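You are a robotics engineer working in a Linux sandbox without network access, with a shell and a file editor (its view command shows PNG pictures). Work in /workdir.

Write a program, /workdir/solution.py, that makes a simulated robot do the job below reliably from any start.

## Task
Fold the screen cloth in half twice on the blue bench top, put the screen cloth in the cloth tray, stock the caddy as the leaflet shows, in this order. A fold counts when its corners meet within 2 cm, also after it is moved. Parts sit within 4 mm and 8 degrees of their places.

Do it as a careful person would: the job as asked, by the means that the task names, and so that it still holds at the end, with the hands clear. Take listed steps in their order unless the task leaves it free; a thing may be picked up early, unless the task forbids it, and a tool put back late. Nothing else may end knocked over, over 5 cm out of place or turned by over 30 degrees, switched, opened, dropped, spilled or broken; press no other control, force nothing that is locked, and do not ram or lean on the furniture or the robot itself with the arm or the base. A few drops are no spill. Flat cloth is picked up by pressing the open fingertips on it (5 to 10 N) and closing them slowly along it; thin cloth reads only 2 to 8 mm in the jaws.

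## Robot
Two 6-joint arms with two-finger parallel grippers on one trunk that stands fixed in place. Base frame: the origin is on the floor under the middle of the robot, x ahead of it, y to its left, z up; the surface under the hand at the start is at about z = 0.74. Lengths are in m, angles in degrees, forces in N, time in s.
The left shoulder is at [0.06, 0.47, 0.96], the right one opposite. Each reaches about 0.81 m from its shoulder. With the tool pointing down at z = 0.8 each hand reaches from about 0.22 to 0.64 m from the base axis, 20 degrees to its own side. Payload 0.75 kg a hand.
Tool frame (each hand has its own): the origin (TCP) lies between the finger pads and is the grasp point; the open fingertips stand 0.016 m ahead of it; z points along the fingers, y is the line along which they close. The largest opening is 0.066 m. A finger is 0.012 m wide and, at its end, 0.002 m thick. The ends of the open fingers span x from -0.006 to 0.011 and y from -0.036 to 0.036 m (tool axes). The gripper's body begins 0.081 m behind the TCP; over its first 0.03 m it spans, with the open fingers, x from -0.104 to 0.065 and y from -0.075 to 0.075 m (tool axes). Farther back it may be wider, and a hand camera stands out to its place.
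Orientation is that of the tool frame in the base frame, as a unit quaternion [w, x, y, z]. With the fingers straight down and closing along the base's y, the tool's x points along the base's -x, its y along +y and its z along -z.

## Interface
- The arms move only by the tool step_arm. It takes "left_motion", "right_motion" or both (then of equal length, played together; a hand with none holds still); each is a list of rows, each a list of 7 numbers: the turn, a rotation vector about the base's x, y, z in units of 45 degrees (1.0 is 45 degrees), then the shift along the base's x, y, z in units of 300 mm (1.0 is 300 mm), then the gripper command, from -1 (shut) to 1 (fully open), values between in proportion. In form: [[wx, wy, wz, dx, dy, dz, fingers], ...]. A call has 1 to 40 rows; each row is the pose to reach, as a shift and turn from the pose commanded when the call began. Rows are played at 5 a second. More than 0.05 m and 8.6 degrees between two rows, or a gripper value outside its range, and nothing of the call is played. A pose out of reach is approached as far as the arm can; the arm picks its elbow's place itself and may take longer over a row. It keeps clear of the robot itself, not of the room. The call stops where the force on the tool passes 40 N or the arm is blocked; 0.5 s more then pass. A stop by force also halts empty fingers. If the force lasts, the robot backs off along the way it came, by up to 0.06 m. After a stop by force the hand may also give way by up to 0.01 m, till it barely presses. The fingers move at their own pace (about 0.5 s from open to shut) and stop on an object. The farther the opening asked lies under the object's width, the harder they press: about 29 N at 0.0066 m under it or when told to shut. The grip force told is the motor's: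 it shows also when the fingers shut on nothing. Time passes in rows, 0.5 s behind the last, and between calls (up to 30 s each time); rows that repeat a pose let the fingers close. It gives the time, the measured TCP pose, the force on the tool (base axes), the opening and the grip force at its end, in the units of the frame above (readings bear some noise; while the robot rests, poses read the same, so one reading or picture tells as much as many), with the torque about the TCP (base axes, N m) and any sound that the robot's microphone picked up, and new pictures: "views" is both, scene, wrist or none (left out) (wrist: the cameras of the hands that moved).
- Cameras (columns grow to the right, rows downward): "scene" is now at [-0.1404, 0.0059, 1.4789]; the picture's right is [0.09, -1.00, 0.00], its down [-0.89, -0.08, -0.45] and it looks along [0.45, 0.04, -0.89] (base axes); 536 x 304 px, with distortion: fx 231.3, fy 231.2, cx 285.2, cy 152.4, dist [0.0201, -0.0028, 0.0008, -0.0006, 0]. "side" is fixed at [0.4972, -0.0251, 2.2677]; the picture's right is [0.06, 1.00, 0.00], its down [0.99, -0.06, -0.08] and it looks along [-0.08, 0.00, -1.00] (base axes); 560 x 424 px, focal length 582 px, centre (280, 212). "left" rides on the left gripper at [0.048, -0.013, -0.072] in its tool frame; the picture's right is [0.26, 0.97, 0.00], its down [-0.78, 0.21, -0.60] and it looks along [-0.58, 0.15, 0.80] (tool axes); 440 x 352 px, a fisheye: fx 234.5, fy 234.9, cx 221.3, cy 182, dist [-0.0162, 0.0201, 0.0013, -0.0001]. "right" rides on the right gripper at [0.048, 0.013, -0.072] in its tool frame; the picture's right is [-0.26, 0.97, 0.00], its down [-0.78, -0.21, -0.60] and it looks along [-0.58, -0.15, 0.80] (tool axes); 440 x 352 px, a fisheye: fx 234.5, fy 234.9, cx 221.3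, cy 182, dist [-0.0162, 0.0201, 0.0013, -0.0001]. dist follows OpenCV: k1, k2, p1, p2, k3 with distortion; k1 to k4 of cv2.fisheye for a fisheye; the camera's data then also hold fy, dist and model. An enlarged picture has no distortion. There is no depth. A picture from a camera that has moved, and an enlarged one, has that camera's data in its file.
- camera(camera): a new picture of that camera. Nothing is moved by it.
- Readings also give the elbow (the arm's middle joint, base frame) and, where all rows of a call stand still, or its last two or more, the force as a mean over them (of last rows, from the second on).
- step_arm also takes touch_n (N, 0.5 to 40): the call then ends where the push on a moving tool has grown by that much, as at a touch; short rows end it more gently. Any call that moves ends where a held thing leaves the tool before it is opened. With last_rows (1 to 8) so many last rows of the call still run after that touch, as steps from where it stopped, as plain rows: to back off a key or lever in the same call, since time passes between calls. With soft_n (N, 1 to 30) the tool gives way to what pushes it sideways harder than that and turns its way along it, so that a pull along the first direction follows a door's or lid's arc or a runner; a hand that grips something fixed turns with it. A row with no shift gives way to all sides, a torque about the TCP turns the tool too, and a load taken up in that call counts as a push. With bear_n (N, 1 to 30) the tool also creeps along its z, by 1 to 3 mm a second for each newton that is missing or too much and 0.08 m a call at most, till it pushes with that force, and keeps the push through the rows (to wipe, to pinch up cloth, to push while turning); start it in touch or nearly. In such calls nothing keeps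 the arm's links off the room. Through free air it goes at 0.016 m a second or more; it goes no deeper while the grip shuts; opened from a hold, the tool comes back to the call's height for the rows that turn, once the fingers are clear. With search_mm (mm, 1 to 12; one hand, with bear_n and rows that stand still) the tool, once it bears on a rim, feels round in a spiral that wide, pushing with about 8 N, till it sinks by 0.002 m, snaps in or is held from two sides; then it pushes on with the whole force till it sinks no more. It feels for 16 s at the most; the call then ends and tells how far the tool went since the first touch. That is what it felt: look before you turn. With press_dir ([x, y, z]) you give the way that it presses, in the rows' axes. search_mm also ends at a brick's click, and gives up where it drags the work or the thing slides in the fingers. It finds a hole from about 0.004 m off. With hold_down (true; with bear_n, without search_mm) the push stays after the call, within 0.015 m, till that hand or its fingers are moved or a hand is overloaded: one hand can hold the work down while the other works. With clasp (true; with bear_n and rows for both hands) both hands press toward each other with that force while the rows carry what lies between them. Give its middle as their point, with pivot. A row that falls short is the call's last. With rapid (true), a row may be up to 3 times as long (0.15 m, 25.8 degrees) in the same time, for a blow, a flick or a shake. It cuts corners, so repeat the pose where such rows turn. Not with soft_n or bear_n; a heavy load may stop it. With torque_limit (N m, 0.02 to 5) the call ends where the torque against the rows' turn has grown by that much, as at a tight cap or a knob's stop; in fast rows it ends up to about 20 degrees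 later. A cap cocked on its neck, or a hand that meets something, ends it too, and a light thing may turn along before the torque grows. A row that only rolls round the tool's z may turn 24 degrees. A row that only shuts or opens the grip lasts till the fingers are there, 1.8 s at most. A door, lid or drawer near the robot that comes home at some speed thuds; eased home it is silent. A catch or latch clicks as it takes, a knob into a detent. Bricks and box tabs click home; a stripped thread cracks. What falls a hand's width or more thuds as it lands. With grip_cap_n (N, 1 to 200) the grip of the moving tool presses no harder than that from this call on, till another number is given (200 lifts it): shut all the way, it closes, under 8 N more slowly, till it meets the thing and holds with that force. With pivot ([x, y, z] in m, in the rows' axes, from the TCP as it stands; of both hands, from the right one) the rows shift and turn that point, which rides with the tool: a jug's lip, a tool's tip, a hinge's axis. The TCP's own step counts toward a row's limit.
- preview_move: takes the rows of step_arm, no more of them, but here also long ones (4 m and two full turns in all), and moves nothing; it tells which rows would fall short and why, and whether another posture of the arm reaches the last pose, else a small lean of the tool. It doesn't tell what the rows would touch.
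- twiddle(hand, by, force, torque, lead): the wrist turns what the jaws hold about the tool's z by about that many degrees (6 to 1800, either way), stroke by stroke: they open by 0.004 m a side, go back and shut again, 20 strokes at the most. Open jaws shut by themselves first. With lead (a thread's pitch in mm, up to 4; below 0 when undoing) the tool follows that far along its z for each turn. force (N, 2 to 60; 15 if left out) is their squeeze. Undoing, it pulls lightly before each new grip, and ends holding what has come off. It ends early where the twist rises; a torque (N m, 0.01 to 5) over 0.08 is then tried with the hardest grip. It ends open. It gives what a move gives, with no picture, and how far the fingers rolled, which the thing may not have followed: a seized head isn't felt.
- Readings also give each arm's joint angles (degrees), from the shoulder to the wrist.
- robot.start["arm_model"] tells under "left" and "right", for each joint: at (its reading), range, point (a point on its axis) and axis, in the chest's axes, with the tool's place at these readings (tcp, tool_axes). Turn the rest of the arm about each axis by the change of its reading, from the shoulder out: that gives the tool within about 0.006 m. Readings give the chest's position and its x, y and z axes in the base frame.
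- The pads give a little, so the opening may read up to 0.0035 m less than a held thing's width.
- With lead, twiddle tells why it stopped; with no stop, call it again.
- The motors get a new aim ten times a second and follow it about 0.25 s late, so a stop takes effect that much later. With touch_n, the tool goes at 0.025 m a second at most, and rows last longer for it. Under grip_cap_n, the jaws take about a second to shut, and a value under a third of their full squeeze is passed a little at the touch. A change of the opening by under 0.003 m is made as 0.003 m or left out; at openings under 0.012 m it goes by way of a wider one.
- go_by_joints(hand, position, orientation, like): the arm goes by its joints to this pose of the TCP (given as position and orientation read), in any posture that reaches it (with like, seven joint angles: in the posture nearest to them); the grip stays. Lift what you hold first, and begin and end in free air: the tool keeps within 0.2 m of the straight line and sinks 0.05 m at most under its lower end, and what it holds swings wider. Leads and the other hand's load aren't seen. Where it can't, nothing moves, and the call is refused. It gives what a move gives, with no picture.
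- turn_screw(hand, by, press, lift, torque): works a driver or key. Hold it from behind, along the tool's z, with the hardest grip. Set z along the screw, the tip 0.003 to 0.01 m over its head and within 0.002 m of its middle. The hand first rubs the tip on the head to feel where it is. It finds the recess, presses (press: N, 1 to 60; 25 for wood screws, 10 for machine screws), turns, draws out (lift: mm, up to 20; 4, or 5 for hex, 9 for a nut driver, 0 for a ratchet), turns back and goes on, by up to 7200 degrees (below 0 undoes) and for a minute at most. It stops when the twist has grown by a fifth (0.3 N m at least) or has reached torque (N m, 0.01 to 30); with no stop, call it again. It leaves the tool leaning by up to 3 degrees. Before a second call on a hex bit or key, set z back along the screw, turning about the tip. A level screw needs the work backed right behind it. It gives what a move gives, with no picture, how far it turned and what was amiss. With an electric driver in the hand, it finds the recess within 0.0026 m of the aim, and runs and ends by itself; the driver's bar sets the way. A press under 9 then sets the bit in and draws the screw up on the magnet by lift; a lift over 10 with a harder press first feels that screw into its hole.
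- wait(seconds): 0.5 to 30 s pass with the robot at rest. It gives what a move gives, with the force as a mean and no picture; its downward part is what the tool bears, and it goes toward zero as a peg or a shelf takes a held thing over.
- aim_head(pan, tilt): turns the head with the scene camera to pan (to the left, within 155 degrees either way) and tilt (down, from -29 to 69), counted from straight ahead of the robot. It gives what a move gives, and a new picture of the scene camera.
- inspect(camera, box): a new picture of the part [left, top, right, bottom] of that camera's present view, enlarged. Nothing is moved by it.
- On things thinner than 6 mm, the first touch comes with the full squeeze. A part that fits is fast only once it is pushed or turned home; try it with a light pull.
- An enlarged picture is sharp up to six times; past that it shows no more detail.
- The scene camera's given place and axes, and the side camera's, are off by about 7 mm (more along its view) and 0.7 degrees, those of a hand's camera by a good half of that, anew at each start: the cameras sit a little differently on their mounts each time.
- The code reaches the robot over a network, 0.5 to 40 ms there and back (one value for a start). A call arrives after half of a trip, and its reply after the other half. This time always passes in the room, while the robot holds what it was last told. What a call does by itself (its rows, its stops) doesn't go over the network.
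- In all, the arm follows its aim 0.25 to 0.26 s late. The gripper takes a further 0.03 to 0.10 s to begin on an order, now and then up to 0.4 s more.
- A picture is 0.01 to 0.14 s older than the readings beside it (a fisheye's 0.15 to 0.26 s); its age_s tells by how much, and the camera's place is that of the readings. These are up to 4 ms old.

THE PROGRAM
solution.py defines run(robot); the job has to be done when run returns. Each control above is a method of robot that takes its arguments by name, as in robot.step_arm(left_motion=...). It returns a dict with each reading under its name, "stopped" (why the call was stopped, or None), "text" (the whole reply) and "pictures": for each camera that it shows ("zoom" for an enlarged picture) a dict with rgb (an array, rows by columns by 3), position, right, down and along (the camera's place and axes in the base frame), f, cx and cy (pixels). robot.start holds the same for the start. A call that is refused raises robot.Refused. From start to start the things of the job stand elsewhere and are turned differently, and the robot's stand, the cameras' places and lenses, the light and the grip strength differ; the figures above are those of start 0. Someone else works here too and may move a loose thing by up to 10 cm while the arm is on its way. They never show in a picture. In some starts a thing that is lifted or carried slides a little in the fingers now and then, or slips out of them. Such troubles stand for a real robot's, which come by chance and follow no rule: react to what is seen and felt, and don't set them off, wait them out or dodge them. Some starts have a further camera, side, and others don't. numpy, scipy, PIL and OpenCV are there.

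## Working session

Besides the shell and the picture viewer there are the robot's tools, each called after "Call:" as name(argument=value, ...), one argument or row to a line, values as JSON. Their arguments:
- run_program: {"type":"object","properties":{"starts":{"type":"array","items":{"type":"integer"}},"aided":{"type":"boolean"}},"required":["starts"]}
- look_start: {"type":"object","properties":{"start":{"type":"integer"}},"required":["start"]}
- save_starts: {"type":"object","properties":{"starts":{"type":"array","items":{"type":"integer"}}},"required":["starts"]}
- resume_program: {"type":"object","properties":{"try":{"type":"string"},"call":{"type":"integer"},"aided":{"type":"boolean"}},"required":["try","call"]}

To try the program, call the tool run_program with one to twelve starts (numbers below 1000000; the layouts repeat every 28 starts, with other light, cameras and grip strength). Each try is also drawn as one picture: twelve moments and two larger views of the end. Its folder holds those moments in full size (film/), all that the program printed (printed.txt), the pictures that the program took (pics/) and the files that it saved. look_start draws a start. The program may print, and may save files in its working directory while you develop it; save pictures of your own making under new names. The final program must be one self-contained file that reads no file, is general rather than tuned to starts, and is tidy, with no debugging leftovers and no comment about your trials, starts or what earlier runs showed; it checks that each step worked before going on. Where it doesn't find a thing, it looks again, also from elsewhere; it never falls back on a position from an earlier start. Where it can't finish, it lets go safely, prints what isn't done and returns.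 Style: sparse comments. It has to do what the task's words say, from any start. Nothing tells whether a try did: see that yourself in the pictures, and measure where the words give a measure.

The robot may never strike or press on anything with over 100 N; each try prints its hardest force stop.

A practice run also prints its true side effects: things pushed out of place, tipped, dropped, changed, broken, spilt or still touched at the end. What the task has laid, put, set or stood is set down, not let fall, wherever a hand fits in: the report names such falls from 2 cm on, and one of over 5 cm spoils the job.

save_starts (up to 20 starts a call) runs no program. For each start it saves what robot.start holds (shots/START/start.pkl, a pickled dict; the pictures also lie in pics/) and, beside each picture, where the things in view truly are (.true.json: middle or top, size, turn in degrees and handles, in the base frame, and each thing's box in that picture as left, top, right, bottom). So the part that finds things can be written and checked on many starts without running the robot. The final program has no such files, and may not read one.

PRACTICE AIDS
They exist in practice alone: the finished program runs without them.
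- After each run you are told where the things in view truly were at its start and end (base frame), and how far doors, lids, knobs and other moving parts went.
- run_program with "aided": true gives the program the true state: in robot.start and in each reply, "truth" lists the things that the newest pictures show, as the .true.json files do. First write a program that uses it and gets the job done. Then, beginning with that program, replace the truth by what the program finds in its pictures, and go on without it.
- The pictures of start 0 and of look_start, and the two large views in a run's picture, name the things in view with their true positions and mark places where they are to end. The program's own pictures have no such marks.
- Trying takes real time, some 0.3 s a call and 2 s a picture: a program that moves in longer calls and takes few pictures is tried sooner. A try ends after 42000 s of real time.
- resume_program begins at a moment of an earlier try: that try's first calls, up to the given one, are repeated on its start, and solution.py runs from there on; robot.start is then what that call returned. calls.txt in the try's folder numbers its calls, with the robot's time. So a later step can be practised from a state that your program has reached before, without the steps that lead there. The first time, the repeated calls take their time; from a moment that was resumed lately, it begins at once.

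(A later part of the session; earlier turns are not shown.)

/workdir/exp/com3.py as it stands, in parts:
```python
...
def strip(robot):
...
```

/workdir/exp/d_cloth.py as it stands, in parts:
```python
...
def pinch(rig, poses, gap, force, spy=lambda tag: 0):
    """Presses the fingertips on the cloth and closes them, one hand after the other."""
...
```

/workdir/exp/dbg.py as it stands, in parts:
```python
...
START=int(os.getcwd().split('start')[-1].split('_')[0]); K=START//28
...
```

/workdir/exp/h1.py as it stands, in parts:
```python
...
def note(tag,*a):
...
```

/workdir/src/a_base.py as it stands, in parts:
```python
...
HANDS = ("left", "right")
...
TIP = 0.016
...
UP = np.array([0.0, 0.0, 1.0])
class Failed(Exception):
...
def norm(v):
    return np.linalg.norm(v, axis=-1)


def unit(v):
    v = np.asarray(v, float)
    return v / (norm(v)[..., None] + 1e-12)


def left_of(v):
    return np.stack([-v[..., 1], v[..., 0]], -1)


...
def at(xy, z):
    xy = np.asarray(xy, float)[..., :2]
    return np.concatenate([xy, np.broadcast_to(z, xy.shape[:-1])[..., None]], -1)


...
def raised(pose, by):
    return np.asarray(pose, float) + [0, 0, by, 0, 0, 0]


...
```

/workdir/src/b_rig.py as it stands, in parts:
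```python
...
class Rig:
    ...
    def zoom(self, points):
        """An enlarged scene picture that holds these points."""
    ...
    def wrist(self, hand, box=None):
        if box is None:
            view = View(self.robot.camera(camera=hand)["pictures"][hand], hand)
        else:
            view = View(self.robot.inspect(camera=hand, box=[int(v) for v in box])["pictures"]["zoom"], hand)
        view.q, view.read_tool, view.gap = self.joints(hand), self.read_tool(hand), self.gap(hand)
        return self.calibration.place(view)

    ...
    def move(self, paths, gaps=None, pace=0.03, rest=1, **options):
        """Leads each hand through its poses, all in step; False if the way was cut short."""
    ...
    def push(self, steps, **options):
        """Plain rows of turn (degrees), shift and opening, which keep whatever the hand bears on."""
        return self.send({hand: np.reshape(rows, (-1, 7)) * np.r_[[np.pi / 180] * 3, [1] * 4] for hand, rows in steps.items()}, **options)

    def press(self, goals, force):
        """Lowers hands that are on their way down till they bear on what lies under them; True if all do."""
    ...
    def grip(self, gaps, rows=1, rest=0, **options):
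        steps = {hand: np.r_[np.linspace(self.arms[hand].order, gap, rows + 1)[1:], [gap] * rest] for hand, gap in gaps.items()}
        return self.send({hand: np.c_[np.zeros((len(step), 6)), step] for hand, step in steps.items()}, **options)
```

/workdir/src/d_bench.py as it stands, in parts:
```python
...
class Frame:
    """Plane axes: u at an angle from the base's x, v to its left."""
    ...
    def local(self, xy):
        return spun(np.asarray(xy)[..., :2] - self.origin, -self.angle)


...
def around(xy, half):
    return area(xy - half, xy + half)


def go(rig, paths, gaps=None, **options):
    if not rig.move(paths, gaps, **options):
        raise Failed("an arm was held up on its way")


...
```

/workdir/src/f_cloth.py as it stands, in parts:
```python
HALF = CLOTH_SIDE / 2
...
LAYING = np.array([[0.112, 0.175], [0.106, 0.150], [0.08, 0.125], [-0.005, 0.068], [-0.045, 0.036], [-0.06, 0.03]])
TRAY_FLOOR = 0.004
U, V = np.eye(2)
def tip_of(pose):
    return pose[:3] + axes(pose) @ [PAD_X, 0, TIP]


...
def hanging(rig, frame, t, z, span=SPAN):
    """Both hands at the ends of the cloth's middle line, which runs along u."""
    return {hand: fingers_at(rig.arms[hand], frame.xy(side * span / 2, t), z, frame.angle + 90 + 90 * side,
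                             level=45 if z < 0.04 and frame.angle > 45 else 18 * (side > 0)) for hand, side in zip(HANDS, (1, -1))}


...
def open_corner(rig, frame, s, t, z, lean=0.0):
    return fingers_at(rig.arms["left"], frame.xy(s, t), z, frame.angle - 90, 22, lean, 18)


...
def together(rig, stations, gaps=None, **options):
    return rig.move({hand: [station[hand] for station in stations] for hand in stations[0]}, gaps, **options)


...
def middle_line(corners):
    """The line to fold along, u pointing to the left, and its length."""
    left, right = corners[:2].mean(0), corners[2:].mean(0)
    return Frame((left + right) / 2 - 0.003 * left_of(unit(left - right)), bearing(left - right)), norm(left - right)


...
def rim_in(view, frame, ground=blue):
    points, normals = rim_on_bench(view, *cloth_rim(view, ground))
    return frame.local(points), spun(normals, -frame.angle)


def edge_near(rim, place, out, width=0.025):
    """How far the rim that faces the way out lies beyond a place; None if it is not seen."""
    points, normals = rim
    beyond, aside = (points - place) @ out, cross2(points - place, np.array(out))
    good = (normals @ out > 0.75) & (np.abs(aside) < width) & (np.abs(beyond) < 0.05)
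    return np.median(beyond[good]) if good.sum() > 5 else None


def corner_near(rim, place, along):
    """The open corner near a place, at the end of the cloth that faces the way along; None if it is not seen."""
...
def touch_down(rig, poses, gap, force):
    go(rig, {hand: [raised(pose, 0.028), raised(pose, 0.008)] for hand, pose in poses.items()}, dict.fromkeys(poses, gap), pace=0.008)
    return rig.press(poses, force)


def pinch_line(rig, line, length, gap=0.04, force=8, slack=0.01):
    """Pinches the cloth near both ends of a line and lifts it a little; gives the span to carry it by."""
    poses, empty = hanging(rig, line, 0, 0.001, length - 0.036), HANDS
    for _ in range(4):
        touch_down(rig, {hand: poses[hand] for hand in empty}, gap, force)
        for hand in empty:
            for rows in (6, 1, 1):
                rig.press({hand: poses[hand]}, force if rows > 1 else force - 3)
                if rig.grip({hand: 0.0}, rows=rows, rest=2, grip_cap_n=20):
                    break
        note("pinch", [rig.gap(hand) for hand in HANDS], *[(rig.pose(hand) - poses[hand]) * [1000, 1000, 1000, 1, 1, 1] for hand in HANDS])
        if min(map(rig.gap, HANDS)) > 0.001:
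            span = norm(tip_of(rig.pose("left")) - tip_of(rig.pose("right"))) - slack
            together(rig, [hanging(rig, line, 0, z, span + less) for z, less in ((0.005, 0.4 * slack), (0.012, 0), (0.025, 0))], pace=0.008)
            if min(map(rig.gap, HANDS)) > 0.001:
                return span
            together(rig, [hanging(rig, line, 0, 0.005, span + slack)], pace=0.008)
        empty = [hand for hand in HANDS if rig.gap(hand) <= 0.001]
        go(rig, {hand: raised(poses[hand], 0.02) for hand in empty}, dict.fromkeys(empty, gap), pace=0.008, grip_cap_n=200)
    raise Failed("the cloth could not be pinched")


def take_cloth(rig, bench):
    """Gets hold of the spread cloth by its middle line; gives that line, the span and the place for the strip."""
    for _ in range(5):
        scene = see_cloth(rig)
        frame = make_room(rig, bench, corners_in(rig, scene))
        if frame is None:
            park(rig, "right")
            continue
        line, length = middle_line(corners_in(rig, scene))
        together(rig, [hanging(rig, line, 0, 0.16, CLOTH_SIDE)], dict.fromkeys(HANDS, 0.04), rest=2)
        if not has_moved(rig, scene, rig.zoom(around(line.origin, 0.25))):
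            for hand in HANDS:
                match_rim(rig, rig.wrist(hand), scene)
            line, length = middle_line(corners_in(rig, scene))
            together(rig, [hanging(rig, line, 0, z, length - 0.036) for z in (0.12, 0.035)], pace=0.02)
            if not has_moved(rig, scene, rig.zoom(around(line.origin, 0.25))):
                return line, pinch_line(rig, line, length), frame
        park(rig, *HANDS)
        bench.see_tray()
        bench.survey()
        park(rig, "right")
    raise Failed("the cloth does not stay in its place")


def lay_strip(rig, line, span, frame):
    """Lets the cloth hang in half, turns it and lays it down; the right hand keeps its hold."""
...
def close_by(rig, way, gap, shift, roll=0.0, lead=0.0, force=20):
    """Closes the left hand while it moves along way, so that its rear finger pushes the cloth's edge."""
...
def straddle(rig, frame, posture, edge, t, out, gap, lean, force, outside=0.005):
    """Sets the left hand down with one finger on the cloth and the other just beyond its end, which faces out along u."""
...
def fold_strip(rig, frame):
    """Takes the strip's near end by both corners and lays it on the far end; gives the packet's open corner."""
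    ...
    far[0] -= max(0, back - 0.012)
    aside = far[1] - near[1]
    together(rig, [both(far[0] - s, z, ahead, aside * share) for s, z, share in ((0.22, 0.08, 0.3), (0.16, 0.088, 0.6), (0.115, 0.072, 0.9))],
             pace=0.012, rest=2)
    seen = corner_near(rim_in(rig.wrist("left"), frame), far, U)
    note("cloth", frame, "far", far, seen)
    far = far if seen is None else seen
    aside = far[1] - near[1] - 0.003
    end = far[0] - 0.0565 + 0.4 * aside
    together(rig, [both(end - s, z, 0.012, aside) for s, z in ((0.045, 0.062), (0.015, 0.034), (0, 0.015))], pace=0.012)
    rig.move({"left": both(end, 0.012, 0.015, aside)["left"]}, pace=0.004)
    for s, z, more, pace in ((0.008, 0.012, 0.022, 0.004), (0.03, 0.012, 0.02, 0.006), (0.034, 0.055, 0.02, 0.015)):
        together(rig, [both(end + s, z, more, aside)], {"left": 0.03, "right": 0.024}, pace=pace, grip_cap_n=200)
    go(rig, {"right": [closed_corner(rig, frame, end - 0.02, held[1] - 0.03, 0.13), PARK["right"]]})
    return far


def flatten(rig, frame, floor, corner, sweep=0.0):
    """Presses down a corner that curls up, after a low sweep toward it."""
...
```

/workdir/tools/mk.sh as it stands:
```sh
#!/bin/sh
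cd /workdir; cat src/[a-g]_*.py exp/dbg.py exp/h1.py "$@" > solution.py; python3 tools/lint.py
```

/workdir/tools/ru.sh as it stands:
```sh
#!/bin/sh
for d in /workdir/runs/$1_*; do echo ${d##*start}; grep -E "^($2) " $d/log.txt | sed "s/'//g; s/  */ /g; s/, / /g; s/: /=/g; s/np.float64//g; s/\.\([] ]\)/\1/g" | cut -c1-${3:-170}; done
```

```bash
cd /workdir
cp -r src old/src_081
python3 - <<'E'
import re
p='/workdir/src/f_cloth.py'; s=open(p).read()
a=s.index('def pinch_line'); b=s.index('def take_cloth')
s=s[:a]+'''def off_middle(rig, line):
    """How far to the left of the line's course the cloth's middle lies from each pinch."""
    rim, found = rim_in(rig.zoom(around(line.origin, 0.2)), line), {}
    for hand in HANDS:
        s, t = line.local(tip_of(rig.pose(hand)))
        edges = {side: edge_near(rim, [0.85 * s, t + side * (HALF - 0.016)], side * V, 0.035) for side in (-1, 1)}
        note("edges", hand, t * 1000, [edge and edge * 1000 for edge in edges.values()])
        found[hand] = np.mean([side * edge for side, edge in edges.items() if edge is not None] or 0)
    return found


def pinch_line(rig, line, length, gap=0.04, force=8, slack=0.01):
    """Pinches the cloth near both ends of its middle line and lifts it a little; gives the span to carry it by."""
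    aims, empty = dict(AIMS), HANDS
    for tries in range(5):
        poses = {hand: hanging(rig, line, aims[hand], 0.001, length - 0.036)[hand] for hand in HANDS}
        touch_down(rig, {hand: poses[hand] for hand in empty}, gap, force)
        note("down", *[line.local(tip_of(rig.pose(hand))) * 1000 for hand in HANDS])
        for hand in empty:
            for rows in (6, 1, 1):
                rig.press({hand: poses[hand]}, force if rows > 1 else force - 3)
                if rig.grip({hand: 0.0}, rows=rows, rest=2, grip_cap_n=20):
                    break
        note("pinch", [rig.gap(hand) for hand in HANDS], *[line.local(tip_of(rig.pose(hand))) * 1000 for hand in HANDS])
        off = off_middle(rig, line)
        empty = [hand for hand in HANDS if rig.gap(hand) <= 0.001 or abs(off[hand]) > 0.008 and tries < 3]
        if not empty:
            span = norm(tip_of(rig.pose("left")) - tip_of(rig.pose("right"))) - slack
            together(rig, [hanging(rig, line, 0, z, span + less) for z, less in ((0.005, 0.4 * slack), (0.012, 0), (0.025, 0))], pace=0.008)
            if min(map(rig.gap, HANDS)) > 0.001:
                return span
            together(rig, [hanging(rig, line, 0, 0.005, span + slack)], pace=0.008)
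            empty = [hand for hand in HANDS if rig.gap(hand) <= 0.001]
        for hand in empty:
            if rig.gap(hand) > 0.001:
                aims[hand] = line.local(tip_of(rig.pose(hand)))[1] + 0.017 * np.sign(off[hand])
        rig.grip(dict.fromkeys(empty, gap), rows=4, rest=1, grip_cap_n=200)
        go(rig, {hand: raised(rig.pose(hand), 0.02) for hand in empty}, pace=0.008)
    raise Failed("the cloth could not be pinched")


'''+s[b:]
s=s.replace("TRAY_FLOOR = 0.004","AIMS = {\"left\": -0.002, \"right\": -0.001}\nTRAY_FLOOR = 0.004")
s=s.replace("return Frame((left + right) / 2 - 0.003 * left_of(unit(left - right)), bearing","return Frame((left + right) / 2, bearing")
s=s.replace("far[0] - 0.0565","far[0] - 0.0535")
open(p,'w').write(s)
E
cat > exp/e50.py <<'E'
IDX=[171,180+28,172,186,187,188,189,191,192,194,195,196]
def undo(rig,way,gap,shift,roll=0.0):
    steps=[]
    for part in np.r_[np.linspace(0.2,1,5),1]:
        tip=at(left_of(way),0)*roll*part
        steps.append([*tip,*(at(-way*shift*part,0)+np.cross(np.radians(tip),TIP*UP)),gap*part])
    rig.push({"left":steps},grip_cap_n=200)
    rig.move({"left":raised(rig.pose("left"),0.04)},pace=0.01)
def take_open_corner(rig, frame, corner):
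    i=IDX.index(START); V8=[(l,r,f) for l in (1.2,2.5) for r in (0,4) for f in (6,11)]
    for k,(lean,ramp,force) in enumerate([V8[i%8],V8[(i+5)%8],(2.0,2,8)]):
        gap=0.044; dt=-0.045*(k==1)
        go(rig, {"left": open_corner(rig, frame, corner[0] + 0.015, corner[1] - 0.005, 0.05)}, {"left": gap}, rest=2)
        seen = corner_near(rim_in(rig.wrist("left"), frame), corner, -U)
        corner = corner if seen is None else seen
        straddle(rig, frame, open_corner, corner[0], corner[1] - 0.024+dt, -1, gap, lean, force)
        close_by(rig, frame.u, gap, gap / 2 - 0.003,ramp)
        pose=rig.pose("left"); g0=rig.gap('left')
        rig.move({"left": raised(pose,0.012)}, pace=0.005); rig.wrist('left')
        note("cloth",frame,"take",k,lean,ramp,force,'gaps',g0*1000,rig.gap('left')*1000)
        if k==2: return corner
        rig.move({"left": raised(pose,0.002)}, pace=0.004); rig.press({'left':pose},4)
        undo(rig,frame.u,gap,gap/2-0.003,ramp)
        note("cloth",frame,"take","undone")
def do_cloth(rig, bench, undone):
    i=IDX.index(START)
    AIMS['right']=[-0.001,-0.012,0.009,-0.005,0.004,-0.008][i%6]; AIMS['left']=[-0.011,-0.002,0.002,0.009,-0.006,0.005][i%6]; note('aims',AIMS)
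    line, span, frame = take_cloth(rig, bench)
    lay_strip(rig, line, span, frame)
    corner = fold_strip(rig, frame)
    flatten(rig, frame, 0.0, corner - [0.007, 0.004], 0.018)
    raise Failed('end')
E
tools/mk.sh exp/e50.py; python3 -c "print([s%28 for s in [171,208,172,186,187,188,189,191,192,194,195,196]])"
```

```text
[3, 12, 4, 18, 19, 20, 21, 23, 24, 26, 27, 0]
```

Call:
run_program(
  starts=[171,208,172,186,187,188,189,191,192,194,195,196],
  aided=true,
)

```text
start 171: the program ran to its end; ended at 191 s after 128 calls; force stops 0; side effects: none; picture: runs/082_start171/film.png
truly, at the start (base frame, m): screen cloth middle [0.457, 0.018, 0.741], its own corners [[0.303, 0.163, 0.741], [0.311, -0.135, 0.741], [0.61, -0.122, 0.742], [0.6, 0.167, 0.741]], 100% lying open; blue bench top top [0.585, -0.025, 0.74], turned -90.0 degrees; cloth tray inside top [0.435, 0.31, 0.744], turned -90.0 degrees; cleaning caddy middle [0.546, -0.325, 0.754], turned -91.0 degrees; solvent bottle middle [0.39, -0.497, 0.793], turned -140.0 degrees; screen spray middle [0.364, -0.224, 0.794], turned -172.0 degrees; finger cot tube middle [0.261, -0.328, 0.775], turned -76.0 degrees; air blower middle [0.297, -0.207, 0.794], turned 120.0 degrees; swab tube middle [0.429, -0.283, 0.783], turned -7.0 degrees; lens brush middle [0.446, -0.42, 0.78], turned -14.0 degrees; inspection torch middle [0.323, -0.293, 0.782], turned -31.0 degrees; sticker tub middle [0.348, -0.408, 0.769], turned 25.0 degrees; cloth tray middle [0.435, 0.31, 0.752], turned -90.0 degrees; leaflet middle [0.792, -0.257, 0.873], turned -87.0 degrees
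truly, at the end (base frame, m): screen cloth middle [0.477, 0.075, 0.745], its own corners [[0.535, 0.153, 0.741], [0.564, 0.131, 0.755], [0.537, 0.141, 0.757], [0.545, 0.123, 0.741]], 29% lying open; blue bench top top [0.585, -0.025, 0.74], turned -90.0 degrees; cloth tray inside top [0.435, 0.31, 0.744], turned -90.0 degrees; cleaning caddy middle [0.546, -0.325, 0.754], turned -91.0 degrees; solvent bottle middle [0.39, -0.497, 0.793], turned -140.0 degrees; screen spray middle [0.364, -0.224, 0.794], turned -172.0 degrees; finger cot tube middle [0.261, -0.328, 0.775], turned -76.0 degrees; air blower middle [0.297, -0.207, 0.794], turned 120.0 degrees; swab tube middle [0.429, -0.283, 0.783], turned -7.0 degrees; lens brush middle [0.446, -0.42, 0.78], turned -14.0 degrees; inspection torch middle [0.323, -0.293, 0.782], turned -31.0 degrees; sticker tub middle [0.348, -0.408, 0.769], turned 25.0 degrees; cloth tray middle [0.435, 0.31, 0.752], turned -90.0 degrees
Stopped: end. Not done: folding the cloth, putting it in the tray, stocking the screen spray, stocking the solvent bottle, stocking the air blower, stocking the finger cot tube, stocking the sticker tub, stocking the inspection torch, stocking the lens brush, stocking the swab tube.

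start 208: the program ran to its end; ended at 191 s after 124 calls; force stops 0; side effects: none; picture: runs/082_start208/film.png
truly, at the start (base frame, m): screen cloth middle [0.349, 0.152, 0.741], its own corners [[0.192, 0.293, 0.741], [0.207, -0.004, 0.741], [0.505, 0.016, 0.742], [0.488, 0.304, 0.741]], 100% lying open; blue bench top top [0.535, 0.125, 0.74], turned -90.0 degrees; cloth tray inside top [0.385, 0.46, 0.744], turned -90.0 degrees; cleaning caddy middle [0.508, -0.132, 0.754], turned -95.0 degrees; solvent bottle middle [0.233, -0.319, 0.793], turned -108.0 degrees; screen spray middle [0.429, -0.371, 0.794], turned -19.0 degrees; finger cot tube middle [0.327, -0.307, 0.775], turned -68.0 degrees; air blower middle [0.236, -0.238, 0.794], turned 32.0 degrees; swab tube middle [0.372, -0.219, 0.783], turned -176.0 degrees; lens brush middle [0.336, -0.16, 0.78], turned -105.0 degrees; inspection torch middle [0.222, -0.15, 0.782], turned -155.0 degrees; sticker tub middle [0.344, -0.044, 0.769], turned -70.0 degrees; cloth tray middle [0.385, 0.46, 0.752], turned -90.0 degrees
truly, at the end (base frame, m): screen cloth middle [0.468, 0.12, 0.747], its own corners [[0.536, 0.211, 0.741], [0.541, 0.199, 0.758], [0.389, 0.077, 0.75], [0.531, 0.187, 0.741]], 27% lying open; blue bench top top [0.535, 0.125, 0.74], turned -90.0 degrees; cloth tray inside top [0.385, 0.46, 0.744], turned -90.0 degrees; cleaning caddy middle [0.508, -0.132, 0.754], turned -95.0 degrees; solvent bottle middle [0.233, -0.319, 0.793], turned -108.0 degrees; screen spray middle [0.429, -0.371, 0.794], turned -19.0 degrees; finger cot tube middle [0.327, -0.307, 0.775], turned -68.0 degrees; air blower middle [0.236, -0.238, 0.794], turned 32.0 degrees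; swab tube middle [0.372, -0.219, 0.783], turned -176.0 degrees; lens brush middle [0.336, -0.16, 0.78], turned -105.0 degrees; inspection torch middle [0.222, -0.15, 0.782], turned -155.0 degrees; sticker tub middle [0.344, -0.044, 0.769], turned -70.0 degrees; cloth tray middle [0.385, 0.46, 0.752], turned -90.0 degrees; red lead middle [0.342, -0.815, 0.742]; red power plug middle [0.49, -0.78, 0.745], turned -90.0 degrees; red usb plug middle [0.488, -0.85, 0.744], turned -90.0 degrees
Stopped: end. Not done: folding the cloth, putting it in the tray, stocking the screen spray, stocking the solvent bottle, stocking the air blower, stocking the finger cot tube, stocking the sticker tub, stocking the inspection torch, stocking the lens brush, stocking the swab tube.

start 172: the program ran to its end; ended at 227 s after 143 calls; force stops 0; side effects: none; picture: runs/082_start172/film.png
truly, at the start (base frame, m): screen cloth middle [0.408, 0.162, 0.741], its own corners [[0.249, 0.301, 0.741], [0.268, 0.004, 0.741], [0.566, 0.028, 0.742], [0.545, 0.316, 0.741]], 100% lying open; blue bench top top [0.535, 0.125, 0.74], turned -90.0 degrees; cloth tray inside top [0.385, 0.46, 0.744], turned -90.0 degrees; cleaning caddy middle [0.465, -0.237, 0.754], turned -92.0 degrees; solvent bottle middle [0.212, -0.112, 0.793], turned -21.0 degrees; screen spray middle [0.48, -0.032, 0.794], turned -90.0 degrees; finger cot tube middle [0.293, -0.414, 0.775], turned 147.0 degrees; air blower middle [0.338, -0.203, 0.794], turned -84.0 degrees; swab tube middle [0.289, -0.329, 0.783], turned 60.0 degrees; lens brush middle [0.314, -0.14, 0.78], turned -93.0 degrees; inspection torch middle [0.256, -0.038, 0.782], turned 156.0 degrees; sticker tub middle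 [0.225, -0.371, 0.769], turned -43.0 degrees; leaflet middle [0.702, -0.089, 0.873], turned -78.0 degrees
truly, at the end (base frame, m): screen cloth middle [0.421, 0.139, 0.748], its own corners [[0.42, 0.236, 0.741], [0.404, 0.229, 0.743], [0.331, 0.087, 0.741], [0.467, 0.203, 0.742]], 28% lying open; blue bench top top [0.535, 0.125, 0.74], turned -90.0 degrees; cloth tray inside top [0.385, 0.46, 0.744], turned -90.0 degrees; cleaning caddy middle [0.465, -0.237, 0.754], turned -92.0 degrees; solvent bottle middle [0.212, -0.112, 0.793], turned -21.0 degrees; screen spray middle [0.559, -0.421, 0.794], turned -129.0 degrees; finger cot tube middle [0.293, -0.414, 0.775], turned 147.0 degrees; air blower middle [0.338, -0.203, 0.794], turned -84.0 degrees; swab tube middle [0.289, -0.329, 0.783], turned 60.0 degrees; lens brush middle [0.314, -0.14, 0.78], turned -93.0 degrees; inspection torch middle [0.256, -0.038, 0.782], turned 156.0 degrees; sticker tub middle [0.225, -0.371, 0.769], turned -43.0 degrees; cloth tray middle [0.385, 0.46, 0.752], turned -90.0 degrees; red lead middle [0.342, -0.815, 0.742]; red power plug middle [0.49, -0.78, 0.745], turned -90.0 degrees; red usb plug middle [0.488, -0.85, 0.744], turned -90.0 degrees
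Stopped: end. Not done: folding the cloth, putting it in the tray, stocking the screen spray, stocking the solvent bottle, stocking the air blower, stocking the finger cot tube, stocking the sticker tub, stocking the inspection torch, stocking the lens brush, stocking the swab tube.

start 186: the program ran to its end; ended at 246 s after 163 calls; force stops 0; side effects: none; picture: runs/082_start186/film.png
truly, at the start (base frame, m): screen cloth middle [0.49, 0.107, 0.741], its own corners [[0.335, 0.251, 0.741], [0.345, -0.046, 0.741], [0.644, -0.032, 0.742], [0.632, 0.257, 0.741]], 100% lying open; blue bench top top [0.585, 0.075, 0.74], turned -90.0 degrees; cloth tray inside top [0.435, 0.41, 0.744], turned -90.0 degrees; cleaning caddy middle [0.569, -0.259, 0.754], turned -99.0 degrees; solvent bottle middle [0.334, -0.462, 0.793], turned -127.0 degrees; screen spray middle [0.4, -0.434, 0.794], turned -120.0 degrees; finger cot tube middle [0.354, -0.286, 0.775], turned -148.0 degrees; air blower middle [0.296, -0.357, 0.794], turned 49.0 degrees; swab tube middle [0.342, -0.114, 0.783], turned -29.0 degrees; lens brush middle [0.455, -0.205, 0.78], turned 36.0 degrees; inspection torch middle [0.454, -0.121, 0.782], turned -91.0 degrees; sticker tub middle [0.39, -0.174, 0.769], turned -39.0 degrees; cloth tray middle [0.435, 0.41, 0.752], turned -90.0 degrees
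truly, at the end (base frame, m): screen cloth middle [0.457, 0.08, 0.748], its own corners [[0.527, 0.159, 0.741], [0.518, 0.142, 0.769], [0.374, 0.096, 0.741], [0.541, 0.127, 0.742]], 27% lying open; blue bench top top [0.585, 0.075, 0.74], turned -90.0 degrees; cloth tray inside top [0.435, 0.41, 0.744], turned -90.0 degrees; cleaning caddy middle [0.569, -0.259, 0.754], turned -99.0 degrees; solvent bottle middle [0.334, -0.462, 0.793], turned -127.0 degrees; screen spray middle [0.4, -0.434, 0.794], turned -120.0 degrees; finger cot tube middle [0.354, -0.286, 0.775], turned -148.0 degrees; air blower middle [0.296, -0.357, 0.794], turned 49.0 degrees; swab tube middle [0.342, -0.114, 0.783], turned -29.0 degrees; lens brush middle [0.455, -0.205, 0.78], turned 36.0 degrees; inspection torch middle [0.303, -0.201, 0.782], turned -85.0 degrees; sticker tub middle [0.39, -0.174, 0.769], turned -39.0 degrees; cloth tray middle [0.435, 0.41, 0.752], turned -90.0 degrees; red lead middle [0.392, -0.865, 0.742]; red power plug middle [0.54, -0.83, 0.745], turned -90.0 degrees
Stopped: end. Not done: folding the cloth, putting it in the tray, stocking the screen spray, stocking the solvent bottle, stocking the air blower, stocking the finger cot tube, stocking the sticker tub, stocking the inspection torch, stocking the lens brush, stocking the swab tube.

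start 187: the program ran to its end; ended at 159 s after 100 calls; force stops 0; side effects: none; picture: runs/082_start187/film.png
truly, at the start (base frame, m): screen cloth middle [0.407, 0.12, 0.741], its own corners [[0.243, 0.253, 0.741], [0.273, -0.043, 0.741], [0.57, -0.008, 0.742], [0.539, 0.279, 0.741]], 100% lying open; blue bench top top [0.585, 0.075, 0.74], turned -90.0 degrees; cloth tray inside top [0.435, 0.41, 0.744], turned -90.0 degrees; cleaning caddy middle [0.554, -0.308, 0.754], turned -65.0 degrees; solvent bottle middle [0.398, -0.307, 0.793], turned 50.0 degrees; screen spray middle [0.264, -0.337, 0.794], turned -171.0 degrees; finger cot tube middle [0.329, -0.388, 0.775], turned 166.0 degrees; air blower middle [0.293, -0.264, 0.794], turned 148.0 degrees; swab tube middle [0.291, -0.1, 0.783], turned -156.0 degrees; lens brush middle [0.447, -0.135, 0.78], turned -152.0 degrees; inspection torch middle [0.368, -0.442, 0.782], turned 43.0 degrees; sticker tub middle [0.385, -0.114, 0.769], turned -142.0 degrees
truly, at the end (base frame, m): screen cloth middle [0.407, 0.118, 0.743], its own corners [[0.519, 0.234, 0.741], [0.261, 0.116, 0.743], [0.246, 0.136, 0.741], [0.533, 0.216, 0.742]], 49% lying open; blue bench top top [0.585, 0.075, 0.74], turned -90.0 degrees; cloth tray inside top [0.435, 0.41, 0.744], turned -90.0 degrees; cleaning caddy middle [0.554, -0.308, 0.754], turned -65.0 degrees; solvent bottle middle [0.398, -0.307, 0.793], turned 50.0 degrees; screen spray middle [0.264, -0.337, 0.794], turned -171.0 degrees; finger cot tube middle [0.329, -0.388, 0.775], turned 166.0 degrees; air blower middle [0.293, -0.264, 0.794], turned 148.0 degrees; swab tube middle [0.291, -0.1, 0.783], turned -156.0 degrees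; lens brush middle [0.447, -0.135, 0.78], turned -152.0 degrees; inspection torch middle [0.368, -0.442, 0.782], turned 43.0 degrees; sticker tub middle [0.385, -0.114, 0.769], turned -142.0 degrees; cloth tray middle [0.435, 0.41, 0.752], turned -90.0 degrees; red lead middle [0.392, -0.865, 0.742]; red power plug middle [0.54, -0.83, 0.745], turned -90.0 degrees
Stopped: an arm was held up on its way. Not done: folding the cloth, putting it in the tray, stocking the screen spray, stocking the solvent bottle, stocking the air blower, stocking the finger cot tube, stocking the sticker tub, stocking the inspection torch, stocking the lens brush, stocking the swab tube.

start 188: the program ran to its end; ended at 218 s after 140 calls; force stops 0; side effects: none; picture: runs/082_start188/film.png
truly, at the start (base frame, m): screen cloth middle [0.37, 0.07, 0.741], its own corners [[0.224, 0.223, 0.741], [0.217, -0.075, 0.741], [0.515, -0.077, 0.742], [0.52, 0.211, 0.741]], 100% lying open; blue bench top top [0.535, 0.025, 0.74], turned -90.0 degrees; cloth tray inside top [0.385, 0.36, 0.744], turned -90.0 degrees; cleaning caddy middle [0.467, -0.262, 0.754], turned 93.0 degrees; solvent bottle middle [0.257, -0.424, 0.793], turned 174.0 degrees; screen spray middle [0.313, -0.15, 0.794], turned 85.0 degrees; finger cot tube middle [0.232, -0.357, 0.775], turned 167.0 degrees; air blower middle [0.338, -0.209, 0.794], turned -83.0 degrees; swab tube middle [0.231, -0.295, 0.783], turned 140.0 degrees; lens brush middle [0.286, -0.298, 0.78], turned 160.0 degrees; inspection torch middle [0.346, -0.378, 0.782], turned -127.0 degrees; sticker tub middle [0.342, -0.321, 0.769], turned -13.0 degrees; leaflet middle [0.695, -0.257, 0.873], turned -85.0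 degrees; cloth tray middle [0.385, 0.36, 0.752], turned -90.0 degrees
truly, at the end (base frame, m): screen cloth middle [0.462, 0.126, 0.748], its own corners [[0.474, 0.225, 0.741], [0.51, 0.231, 0.741], [0.47, 0.209, 0.748], [0.511, 0.174, 0.742]], 27% lying open; blue bench top top [0.535, 0.025, 0.74], turned -90.0 degrees; cloth tray inside top [0.385, 0.36, 0.744], turned -90.0 degrees; cleaning caddy middle [0.467, -0.262, 0.754], turned 93.0 degrees; solvent bottle middle [0.257, -0.424, 0.793], turned 174.0 degrees; screen spray middle [0.313, -0.15, 0.794], turned 85.0 degrees; finger cot tube middle [0.232, -0.357, 0.775], turned 167.0 degrees; air blower middle [0.338, -0.209, 0.794], turned -83.0 degrees; swab tube middle [0.231, -0.295, 0.783], turned 140.0 degrees; lens brush middle [0.286, -0.298, 0.78], turned 160.0 degrees; inspection torch middle [0.346, -0.378, 0.782], turned -127.0 degrees; sticker tub middle [0.342, -0.321, 0.769], turned -13.0 degrees; cloth tray middle [0.385, 0.36, 0.752], turned -90.0 degrees; red lead middle [0.342, -0.915, 0.742]; red power plug middle [0.49, -0.88, 0.745], turned -90.0 degrees
Stopped: end. Not done: folding the cloth, putting it in the tray, stocking the screen spray, stocking the solvent bottle, stocking the air blower, stocking the finger cot tube, stocking the sticker tub, stocking the inspection torch, stocking the lens brush, stocking the swab tube.

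start 189: the program ran to its end; ended at 241 s after 159 calls; force stops 0; side effects: none; picture: runs/082_start189/film.png
truly, at the start (base frame, m): screen cloth middle [0.412, 0.213, 0.741], its own corners [[0.248, 0.346, 0.741], [0.278, 0.05, 0.741], [0.575, 0.085, 0.742], [0.543, 0.372, 0.741]], 100% lying open; blue bench top top [0.535, 0.175, 0.74], turned -90.0 degrees; cloth tray inside top [0.385, 0.51, 0.744], turned -90.0 degrees; cleaning caddy middle [0.525, -0.125, 0.754], turned -81.0 degrees; solvent bottle middle [0.397, -0.008, 0.793], turned 28.0 degrees; screen spray middle [0.332, -0.146, 0.794], turned 57.0 degrees; finger cot tube middle [0.352, -0.213, 0.775], turned 65.0 degrees; air blower middle [0.218, -0.168, 0.794], turned -100.0 degrees; swab tube middle [0.284, -0.286, 0.783], turned 72.0 degrees; lens brush middle [0.307, -0.069, 0.78], turned -36.0 degrees; inspection torch middle [0.294, -0.206, 0.782], turned -155.0 degrees; sticker tub middle [0.247, -0.035, 0.769], turned 18.0 degrees; cloth tray middle [0.385, 0.51, 0.752], turned -90.0 degrees
truly, at the end (base frame, m): screen cloth middle [0.444, 0.142, 0.745], its own corners [[0.473, 0.232, 0.741], [0.498, 0.243, 0.744], [0.469, 0.237, 0.753], [0.491, 0.201, 0.741]], 30% lying open; blue bench top top [0.535, 0.175, 0.74], turned -90.0 degrees; cloth tray inside top [0.385, 0.51, 0.744], turned -90.0 degrees; cleaning caddy middle [0.525, -0.125, 0.754], turned -81.0 degrees; solvent bottle middle [0.404, -0.28, 0.793], turned 3.0 degrees; screen spray middle [0.332, -0.146, 0.794], turned 57.0 degrees; finger cot tube middle [0.352, -0.213, 0.775], turned 65.0 degrees; air blower middle [0.218, -0.168, 0.794], turned -100.0 degrees; swab tube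 middle [0.284, -0.286, 0.783], turned 72.0 degrees; lens brush middle [0.307, -0.069, 0.78], turned -36.0 degrees; inspection torch middle [0.294, -0.206, 0.782], turned -155.0 degrees; sticker tub middle [0.247, -0.035, 0.769], turned 18.0 degrees; cloth tray middle [0.385, 0.51, 0.752], turned -90.0 degrees; red lead middle [0.342, -0.765, 0.742]; red power plug middle [0.49, -0.73, 0.745], turned -90.0 degrees; red usb plug middle [0.488, -0.8, 0.744], turned -90.0 degrees
Stopped: end. Not done: folding the cloth, putting it in the tray, stocking the screen spray, stocking the solvent bottle, stocking the air blower, stocking the finger cot tube, stocking the sticker tub, stocking the inspection torch, stocking the lens brush, stocking the swab tube.

start 191: the program ran to its end; ended at 268 s after 175 calls; force stops 0; side effects: none; picture: runs/082_start191/film.png
truly, at the start (base frame, m): screen cloth middle [0.463, 0.1, 0.741], its own corners [[0.305, 0.24, 0.741], [0.322, -0.057, 0.741], [0.62, -0.035, 0.742], [0.601, 0.253, 0.741]], 100% lying open; blue bench top top [0.585, 0.075, 0.74], turned -90.0 degrees; cloth tray inside top [0.435, 0.41, 0.744], turned -90.0 degrees; cleaning caddy middle [0.56, -0.219, 0.754], turned 105.0 degrees; solvent bottle middle [0.43, -0.216, 0.793], turned 84.0 degrees; screen spray middle [0.321, -0.357, 0.794], turned -140.0 degrees; finger cot tube middle [0.31, -0.087, 0.775], turned 83.0 degrees; air blower middle [0.494, -0.399, 0.794], turned 152.0 degrees; swab tube middle [0.383, -0.084, 0.783], turned 72.0 degrees; lens brush middle [0.408, -0.307, 0.78], turned 135.0 degrees; inspection torch middle [0.321, -0.161, 0.782], turned -132.0 degrees; sticker tub middle [0.354, -0.228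, 0.769], turned 41.0 degrees
truly, at the end (base frame, m): screen cloth middle [0.439, 0.122, 0.746], its own corners [[0.438, 0.216, 0.741], [0.5, 0.211, 0.748], [0.455, 0.226, 0.741], [0.471, 0.204, 0.741]], 29% lying open; blue bench top top [0.585, 0.075, 0.74], turned -90.0 degrees; cloth tray inside top [0.435, 0.41, 0.744], turned -90.0 degrees; cleaning caddy middle [0.56, -0.219, 0.754], turned 105.0 degrees; solvent bottle middle [0.43, -0.216, 0.793], turned 84.0 degrees; screen spray middle [0.321, -0.357, 0.794], turned -140.0 degrees; finger cot tube middle [0.31, -0.087, 0.775], turned 83.0 degrees; air blower middle [0.494, -0.399, 0.794], turned 152.0 degrees; swab tube middle [0.276, -0.275, 0.783], turned 64.0 degrees; lens brush middle [0.408, -0.307, 0.78], turned 135.0 degrees; inspection torch middle [0.321, -0.161, 0.782], turned -132.0 degrees; sticker tub middle [0.354, -0.228, 0.769], turned 41.0 degrees; cloth tray middle [0.435, 0.41, 0.752], turned -90.0 degrees; red lead middle [0.392, -0.865, 0.742]; red power plug middle [0.54, -0.83, 0.745], turned -90.0 degrees
Stopped: end. Not done: folding the cloth, putting it in the tray, stocking the screen spray, stocking the solvent bottle, stocking the air blower, stocking the finger cot tube, stocking the sticker tub, stocking the inspection torch, stocking the lens brush, stocking the swab tube.

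start 192: the program ran to its end; ended at 231 s after 156 calls; force stops 0; side effects: none; picture: runs/082_start192/film.png
truly, at the start (base frame, m): screen cloth middle [0.418, 0.116, 0.741], its own corners [[0.252, 0.246, 0.741], [0.287, -0.049, 0.741], [0.583, -0.01, 0.742], [0.547, 0.277, 0.741]], 100% lying open; blue bench top top [0.585, 0.075, 0.74], turned -90.0 degrees; cloth tray inside top [0.435, 0.41, 0.744], turned -90.0 degrees; cleaning caddy middle [0.517, -0.223, 0.754], turned -94.0 degrees; solvent bottle middle [0.41, -0.301, 0.793], turned -176.0 degrees; screen spray middle [0.412, -0.143, 0.794], turned -85.0 degrees; finger cot tube middle [0.569, -0.433, 0.775], turned 115.0 degrees; air blower middle [0.313, -0.419, 0.794], turned 12.0 degrees; swab tube middle [0.369, -0.078, 0.783], turned -89.0 degrees; lens brush middle [0.303, -0.341, 0.78], turned 135.0 degrees; inspection torch middle [0.428, -0.394, 0.782], turned -139.0 degrees; sticker tub middle [0.309, -0.232, 0.769], turned 37.0 degrees; cloth tray middle [0.435, 0.41, 0.752], turned -90.0 degrees
truly, at the end (base frame, m): screen cloth middle [0.462, 0.078, 0.746], its own corners [[0.536, 0.167, 0.741], [0.53, 0.154, 0.758], [0.392, 0.047, 0.756], [0.526, 0.146, 0.741]], 27% lying open; blue bench top top [0.585, 0.075, 0.74], turned -90.0 degrees; cloth tray inside top [0.435, 0.41, 0.744], turned -90.0 degrees; cleaning caddy middle [0.517, -0.223, 0.754], turned -94.0 degrees; solvent bottle middle [0.41, -0.301, 0.793], turned -176.0 degrees; screen spray middle [0.412, -0.143, 0.794], turned -85.0 degrees; finger cot tube middle [0.569, -0.433, 0.775], turned 115.0 degrees; air blower middle [0.313, -0.419, 0.794], turned 12.0 degrees;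 swab tube middle [0.369, -0.078, 0.783], turned -89.0 degrees; lens brush middle [0.303, -0.341, 0.78], turned 135.0 degrees; inspection torch middle [0.428, -0.394, 0.782], turned -139.0 degrees; sticker tub middle [0.309, -0.232, 0.769], turned 37.0 degrees; cloth tray middle [0.435, 0.41, 0.752], turned -90.0 degrees; red lead middle [0.392, -0.865, 0.742]; red power plug middle [0.54, -0.83, 0.745], turned -90.0 degrees
Stopped: end. Not done: folding the cloth, putting it in the tray, stocking the screen spray, stocking the solvent bottle, stocking the air blower, stocking the finger cot tube, stocking the sticker tub, stocking the inspection torch, stocking the lens brush, stocking the swab tube.

start 194: the program ran to its end; ended at 208 s after 136 calls; force stops 0; side effects: none; picture: runs/082_start194/film.png
truly, at the start (base frame, m): screen cloth middle [0.482, 0.06, 0.741], its own corners [[0.323, 0.198, 0.741], [0.343, -0.098, 0.741], [0.64, -0.073, 0.742], [0.619, 0.214, 0.741]], 100% lying open; blue bench top top [0.635, 0.025, 0.74], turned -90.0 degrees; cloth tray inside top [0.485, 0.36, 0.744], turned -90.0 degrees; cleaning caddy middle [0.604, -0.38, 0.754], turned 75.0 degrees; solvent bottle middle [0.412, -0.305, 0.793], turned 83.0 degrees; screen spray middle [0.473, -0.381, 0.794], turned 127.0 degrees; finger cot tube middle [0.458, -0.194, 0.775], turned 31.0 degrees; air blower middle [0.422, -0.475, 0.794], turned -167.0 degrees; swab tube middle [0.301, -0.421, 0.783], turned -62.0 degrees; lens brush middle [0.645, -0.109, 0.78], turned 153.0 degrees; inspection torch middle [0.476, -0.254, 0.782], turned -149.0 degrees; sticker tub middle [0.372, -0.154, 0.769], turned 71.0 degrees; cloth tray middle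 [0.485, 0.36, 0.752], turned -90.0 degrees
truly, at the end (base frame, m): screen cloth middle [0.472, 0.117, 0.745], its own corners [[0.513, 0.197, 0.742], [0.548, 0.2, 0.754], [0.515, 0.201, 0.756], [0.513, 0.193, 0.741]], 26% lying open; blue bench top top [0.635, 0.025, 0.74], turned -90.0 degrees; cloth tray inside top [0.485, 0.36, 0.744], turned -90.0 degrees; cleaning caddy middle [0.604, -0.38, 0.754], turned 75.0 degrees; solvent bottle middle [0.412, -0.305, 0.793], turned 83.0 degrees; screen spray middle [0.473, -0.381, 0.794], turned 127.0 degrees; finger cot tube middle [0.458, -0.194, 0.775], turned 31.0 degrees; air blower middle [0.422, -0.475, 0.794], turned -167.0 degrees; swab tube middle [0.301, -0.421, 0.783], turned -62.0 degrees; lens brush middle [0.645, -0.109, 0.78], turned 153.0 degrees; inspection torch middle [0.476, -0.254, 0.782], turned -149.0 degrees; sticker tub middle [0.372, -0.154, 0.769], turned 71.0 degrees; cloth tray middle [0.485, 0.36, 0.752], turned -90.0 degrees
Stopped: end. Not done: folding the cloth, putting it in the tray, stocking the screen spray, stocking the solvent bottle, stocking the air blower, stocking the finger cot tube, stocking the sticker tub, stocking the inspection torch, stocking the lens brush, stocking the swab tube.

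start 195: the program ran to its end; ended at 201 s after 134 calls; force stops 0; side effects: none; picture: runs/082_start195/film.png
truly, at the start (base frame, m): screen cloth middle [0.394, 0.067, 0.741], its own corners [[0.219, 0.186, 0.741], [0.274, -0.107, 0.741], [0.567, -0.047, 0.742], [0.512, 0.236, 0.741]], 100% lying open; blue bench top top [0.535, 0.025, 0.74], turned -90.0 degrees; cloth tray inside top [0.385, 0.36, 0.744], turned -90.0 degrees; cleaning caddy middle [0.486, -0.272, 0.754], turned -84.0 degrees; solvent bottle middle [0.353, -0.366, 0.793], turned -72.0 degrees; screen spray middle [0.224, -0.494, 0.794], turned -83.0 degrees; finger cot tube middle [0.303, -0.444, 0.775], turned 75.0 degrees; air blower middle [0.4, -0.517, 0.794], turned 96.0 degrees; swab tube middle [0.355, -0.255, 0.783], turned -151.0 degrees; lens brush middle [0.351, -0.315, 0.78], turned 90.0 degrees; inspection torch middle [0.328, -0.171, 0.782], turned 86.0 degrees; sticker tub middle [0.22, -0.246, 0.769], turned -54.0 degrees; leaflet middle [0.713, -0.184, 0.873], turned -84.0 degrees; cloth tray middle [0.385, 0.36, 0.752], turned -90.0 degrees
truly, at the end (base frame, m): screen cloth middle [0.458, 0.101, 0.747], its own corners [[0.507, 0.197, 0.741], [0.501, 0.204, 0.752], [0.407, 0.096, 0.764], [0.516, 0.169, 0.742]], 26% lying open; blue bench top top [0.535, 0.025, 0.74], turned -90.0 degrees; cloth tray inside top [0.385, 0.36, 0.744], turned -90.0 degrees; cleaning caddy middle [0.486, -0.272, 0.754], turned -84.0 degrees; solvent bottle middle [0.353, -0.366, 0.793], turned -72.0 degrees; screen spray middle [0.224, -0.494, 0.794], turned -83.0 degrees; finger cot tube middle [0.303, -0.444, 0.775], turned 75.0 degrees; air blower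 middle [0.4, -0.517, 0.794], turned 96.0 degrees; swab tube middle [0.355, -0.255, 0.783], turned -151.0 degrees; lens brush middle [0.351, -0.315, 0.78], turned 90.0 degrees; inspection torch middle [0.328, -0.171, 0.782], turned 86.0 degrees; sticker tub middle [0.22, -0.246, 0.769], turned -54.0 degrees; cloth tray middle [0.385, 0.36, 0.752], turned -90.0 degrees; red lead middle [0.342, -0.915, 0.742]; red power plug middle [0.49, -0.88, 0.745], turned -90.0 degrees
Stopped: end. Not done: folding the cloth, putting it in the tray, stocking the screen spray, stocking the solvent bottle, stocking the air blower, stocking the finger cot tube, stocking the sticker tub, stocking the inspection torch, stocking the lens brush, stocking the swab tube.

start 196: the program ran to its end; ended at 277 s after 185 calls; force stops 0; side effects: none; picture: runs/082_start196/film.png
truly, at the start (base frame, m): screen cloth middle [0.464, 0.05, 0.741], its own corners [[0.311, 0.196, 0.741], [0.317, -0.102, 0.741], [0.616, -0.091, 0.742], [0.608, 0.198, 0.741]], 100% lying open; blue bench top top [0.585, 0.025, 0.74], turned -90.0 degrees; cloth tray inside top [0.435, 0.36, 0.744], turned -90.0 degrees; cleaning caddy middle [0.556, -0.33, 0.754], turned -74.0 degrees; solvent bottle middle [0.334, -0.441, 0.793], turned -14.0 degrees; screen spray middle [0.368, -0.203, 0.794], turned -9.0 degrees; finger cot tube middle [0.37, -0.274, 0.775], turned 73.0 degrees; air blower middle [0.42, -0.138, 0.794], turned -169.0 degrees; swab tube middle [0.403, -0.399, 0.783], turned 125.0 degrees; lens brush middle [0.353, -0.151, 0.78], turned 36.0 degrees; inspection torch middle [0.256, -0.43, 0.782], turned -157.0 degrees; sticker tub middle [0.292, -0.26,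 0.769], turned 70.0 degrees; leaflet middle [0.813, -0.264, 0.873], turned -88.0 degrees
truly, at the end (base frame, m): screen cloth middle [0.458, 0.101, 0.747], its own corners [[0.52, 0.188, 0.741], [0.529, 0.198, 0.75], [0.374, 0.087, 0.747], [0.521, 0.151, 0.741]], 28% lying open; blue bench top top [0.585, 0.025, 0.74], turned -90.0 degrees; cloth tray inside top [0.435, 0.36, 0.744], turned -90.0 degrees; cleaning caddy middle [0.556, -0.33, 0.754], turned -74.0 degrees; solvent bottle middle [0.334, -0.441, 0.793], turned -14.0 degrees; screen spray middle [0.368, -0.203, 0.794], turned -9.0 degrees; finger cot tube middle [0.37, -0.274, 0.775], turned 73.0 degrees; air blower middle [0.318, -0.352, 0.794], turned 173.0 degrees; swab tube middle [0.403, -0.399, 0.783], turned 125.0 degrees; lens brush middle [0.353, -0.151, 0.78], turned 36.0 degrees; inspection torch middle [0.256, -0.43, 0.782], turned -157.0 degrees; sticker tub middle [0.292, -0.26, 0.769], turned 70.0 degrees; cloth tray middle [0.435, 0.36, 0.752], turned -90.0 degrees; red lead middle [0.392, -0.915, 0.742]
Stopped: end. Not done: folding the cloth, putting it in the tray, stocking the screen spray, stocking the solvent bottle, stocking the air blower, stocking the finger cot tube, stocking the sticker tub, stocking the inspection torch, stocking the lens brush, stocking the swab tube.
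```

```bash
cd /workdir; tools/ru.sh 082 'N (aims|down|pinch|edges)|C f1|STOP|SHORT' 100 | python3 -c "
import sys,re
for l in sys.stdin:
    l=l.strip()
    if re.fullmatch(r'\d+',l): print('\n'+l,end=' '); continue
    l=re.sub(r'(\d)\.(\d)\d+',r'\1.\2',l) if 'edges' in l else l
    l=re.sub(r' #\d+','',l[2:])
    if l.startswith('aims'): print(l[5:],end='')
    elif l.startswith('down'): print('\n   d',*re.findall(r'(-?[\d.]+) ?\]',l),end='')
    elif l.startswith('pinch'): print(' p',*re.findall(r'\[0\.00(\d+) 0\.0?0?(\d+)',l)[:1],*re.findall(r'(-?[\d.]+) ?\]',l)[1:],end='')
    elif l.startswith('edges'): print(' |',l[l.index('['):],end='')
    else: print('\n   ',l.split('c3')[0][:90],end='')
"
```

```text
171 {left=-0.011 right=-0.001}
   d -11.3 -1.2 p ('22', '26') -13.4 -2.3 | [None (-6.6)] | [None (-2.0)]
    f1 (-4 25 0) (-5 5 2) 
172 {left=0.002 right=0.009}
   d 2.8 7.2 p ('24', '22') 0.7 3.8 | [None (-1.2)] | [None (-4.3)]
    f1 (4 14 0) (1 2 2) 
186 {left=0.009 right=-0.005}
   d 9 -8.5
    OP call 61 stopped in row 2 (left hand)=the held thing left the tool; the commanded pose i p ('26', '0') 6 -11.3 | [None (-11.6)] | [None (14.3)]
   d -12 -11.3 p ('64', '2') -12.9 -12.4 | [None (4.4)] | [None (1.9)]
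    f1 (-1 19 -1) (-4 11 1) 
187 {left=-0.006 right=0.004}
   d -6.4 5.5 p ('23', '23') -6.3 1.6 | [None (0.4)] | [None (-3.6)]
    f1 (-3 19 -1) (-4 1 2) 
    ORT call 95 out of reach approached as far as the arm can=row 7 (row 7=the arm would meet 
188 {left=0.005 right=-0.008}
   d 5.6 -8.7 p ('19', '22') 3.8 -8.8 | [None (-32.9)] | [None (2.3)]
   d -14.4 -8.8 p ('25', '22') -14.2 -8.9 | [None (-15.8)] | [None (2.4)]
   d -31.8 -8.9 p ('25', '22') -31.8 -8.9 | [None (1.7)] | [None (2.5)]
    f1 (-20 67 -1) (19 10 2) 
189 {left=-0.011 right=-0.001}
   d -10.1 -5.7 p ('26', '26') -13.7 -7.6 | [None (-3.8)] | [None (-0.4)]
    f1 (-7 36 -1) (-9 4 1) 
191 {left=-0.002 right=-0.012}
   d -3.5 -11.8 p ('25', '24') -3 -15.3 | [None (0.0)] | [None (13.2)]
   d -3 1 p ('25', '25') -3 0.1 | [None (-0.6)] | [None (-22.3)]
   d -3 -18.4 p ('25', '25') -3.1 -20.2 | [None (-0.5)] | [(-20.2) (-1.6)]
   d -2.9 -2.1 p ('25', '24') -3 -5 | [None (-0.5)] | [None (-16.9)]
    f1 (3 7 1) (4 -21 2) 
192 {left=0.002 right=0.009}
   d 3.9 10.1 p ('23', '23') 1.5 8.8 | [None (-2.0)] | [None (-14.4)]
   d 1.6 -10 p ('23', '23') 1.6 -12.2 | [None (-2.2)] | [None (12.1)]
   d 1.6 6.5 p ('23', '26') 1.5 6 | [None (-2.0)] | [None (-12.4)]
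   d 1.6 -13.3 p ('26', '32') 1.5 -15.1 | [None (-1.8)] | [(-27.8) (11.4)]
    f1 (24 5 0) (23 52 0) 
194 {left=0.009 right=-0.005}
   d 8.4 -6 p ('24', '24') 9.4 -7.4 | [None (-13.1)] | [None (2.1)]
   d -7.7 -7.1 p ('24', '24') -9.1 -7.2 | [None (0.5)] | [None (1.7)]
    f1 (5 2 2) (4 5 2) 
195 {left=-0.006 right=0.004}
   d -6.4 4.8 p ('23', '97') -6 4.2 | [None (1.8)] | [None (-12.6)]
   d -6 -11.8 p ('23', '23') -6.1 -13.3 | [None (2.0)] | [None (7.5)]
    f1 (12 19 0) (12 39 0) 
196 {left=0.005 right=-0.008}
   d 5 -8.5 p ('23', '25') 4.5 -10.2 | [None (-16.5)] | [None (4.8)]
   d -14.2 -10.1
    OP call 74 stopped in row 5 (left hand)=the held thing left the tool; the commanded pose i p -20 -10.3 | [(-29.8) (7.9)] | [None (4.7)]
   d -12.9 -10.2
    OP call 86 stopped in row 5 (left hand)=the held thing left the tool; the commanded pose i p ('25', '23') -14.8 -10.9 | [None (-9.7)] | [None (5.1)]
   d -32.7 -10.7 p ('32', '23') -33.5 -10.7 | [(-31.5) (3.7)] | [None (6.0)]
    f1 (6 35 0) (9 19 0) 
208 {left=-0.002 right=-0.012}
   d -2.2 -12.6 p ('26', '26') -2.8 -13.1 | [None None] | [None None]
    f1 (17 10 0) (15 43 0) 
```

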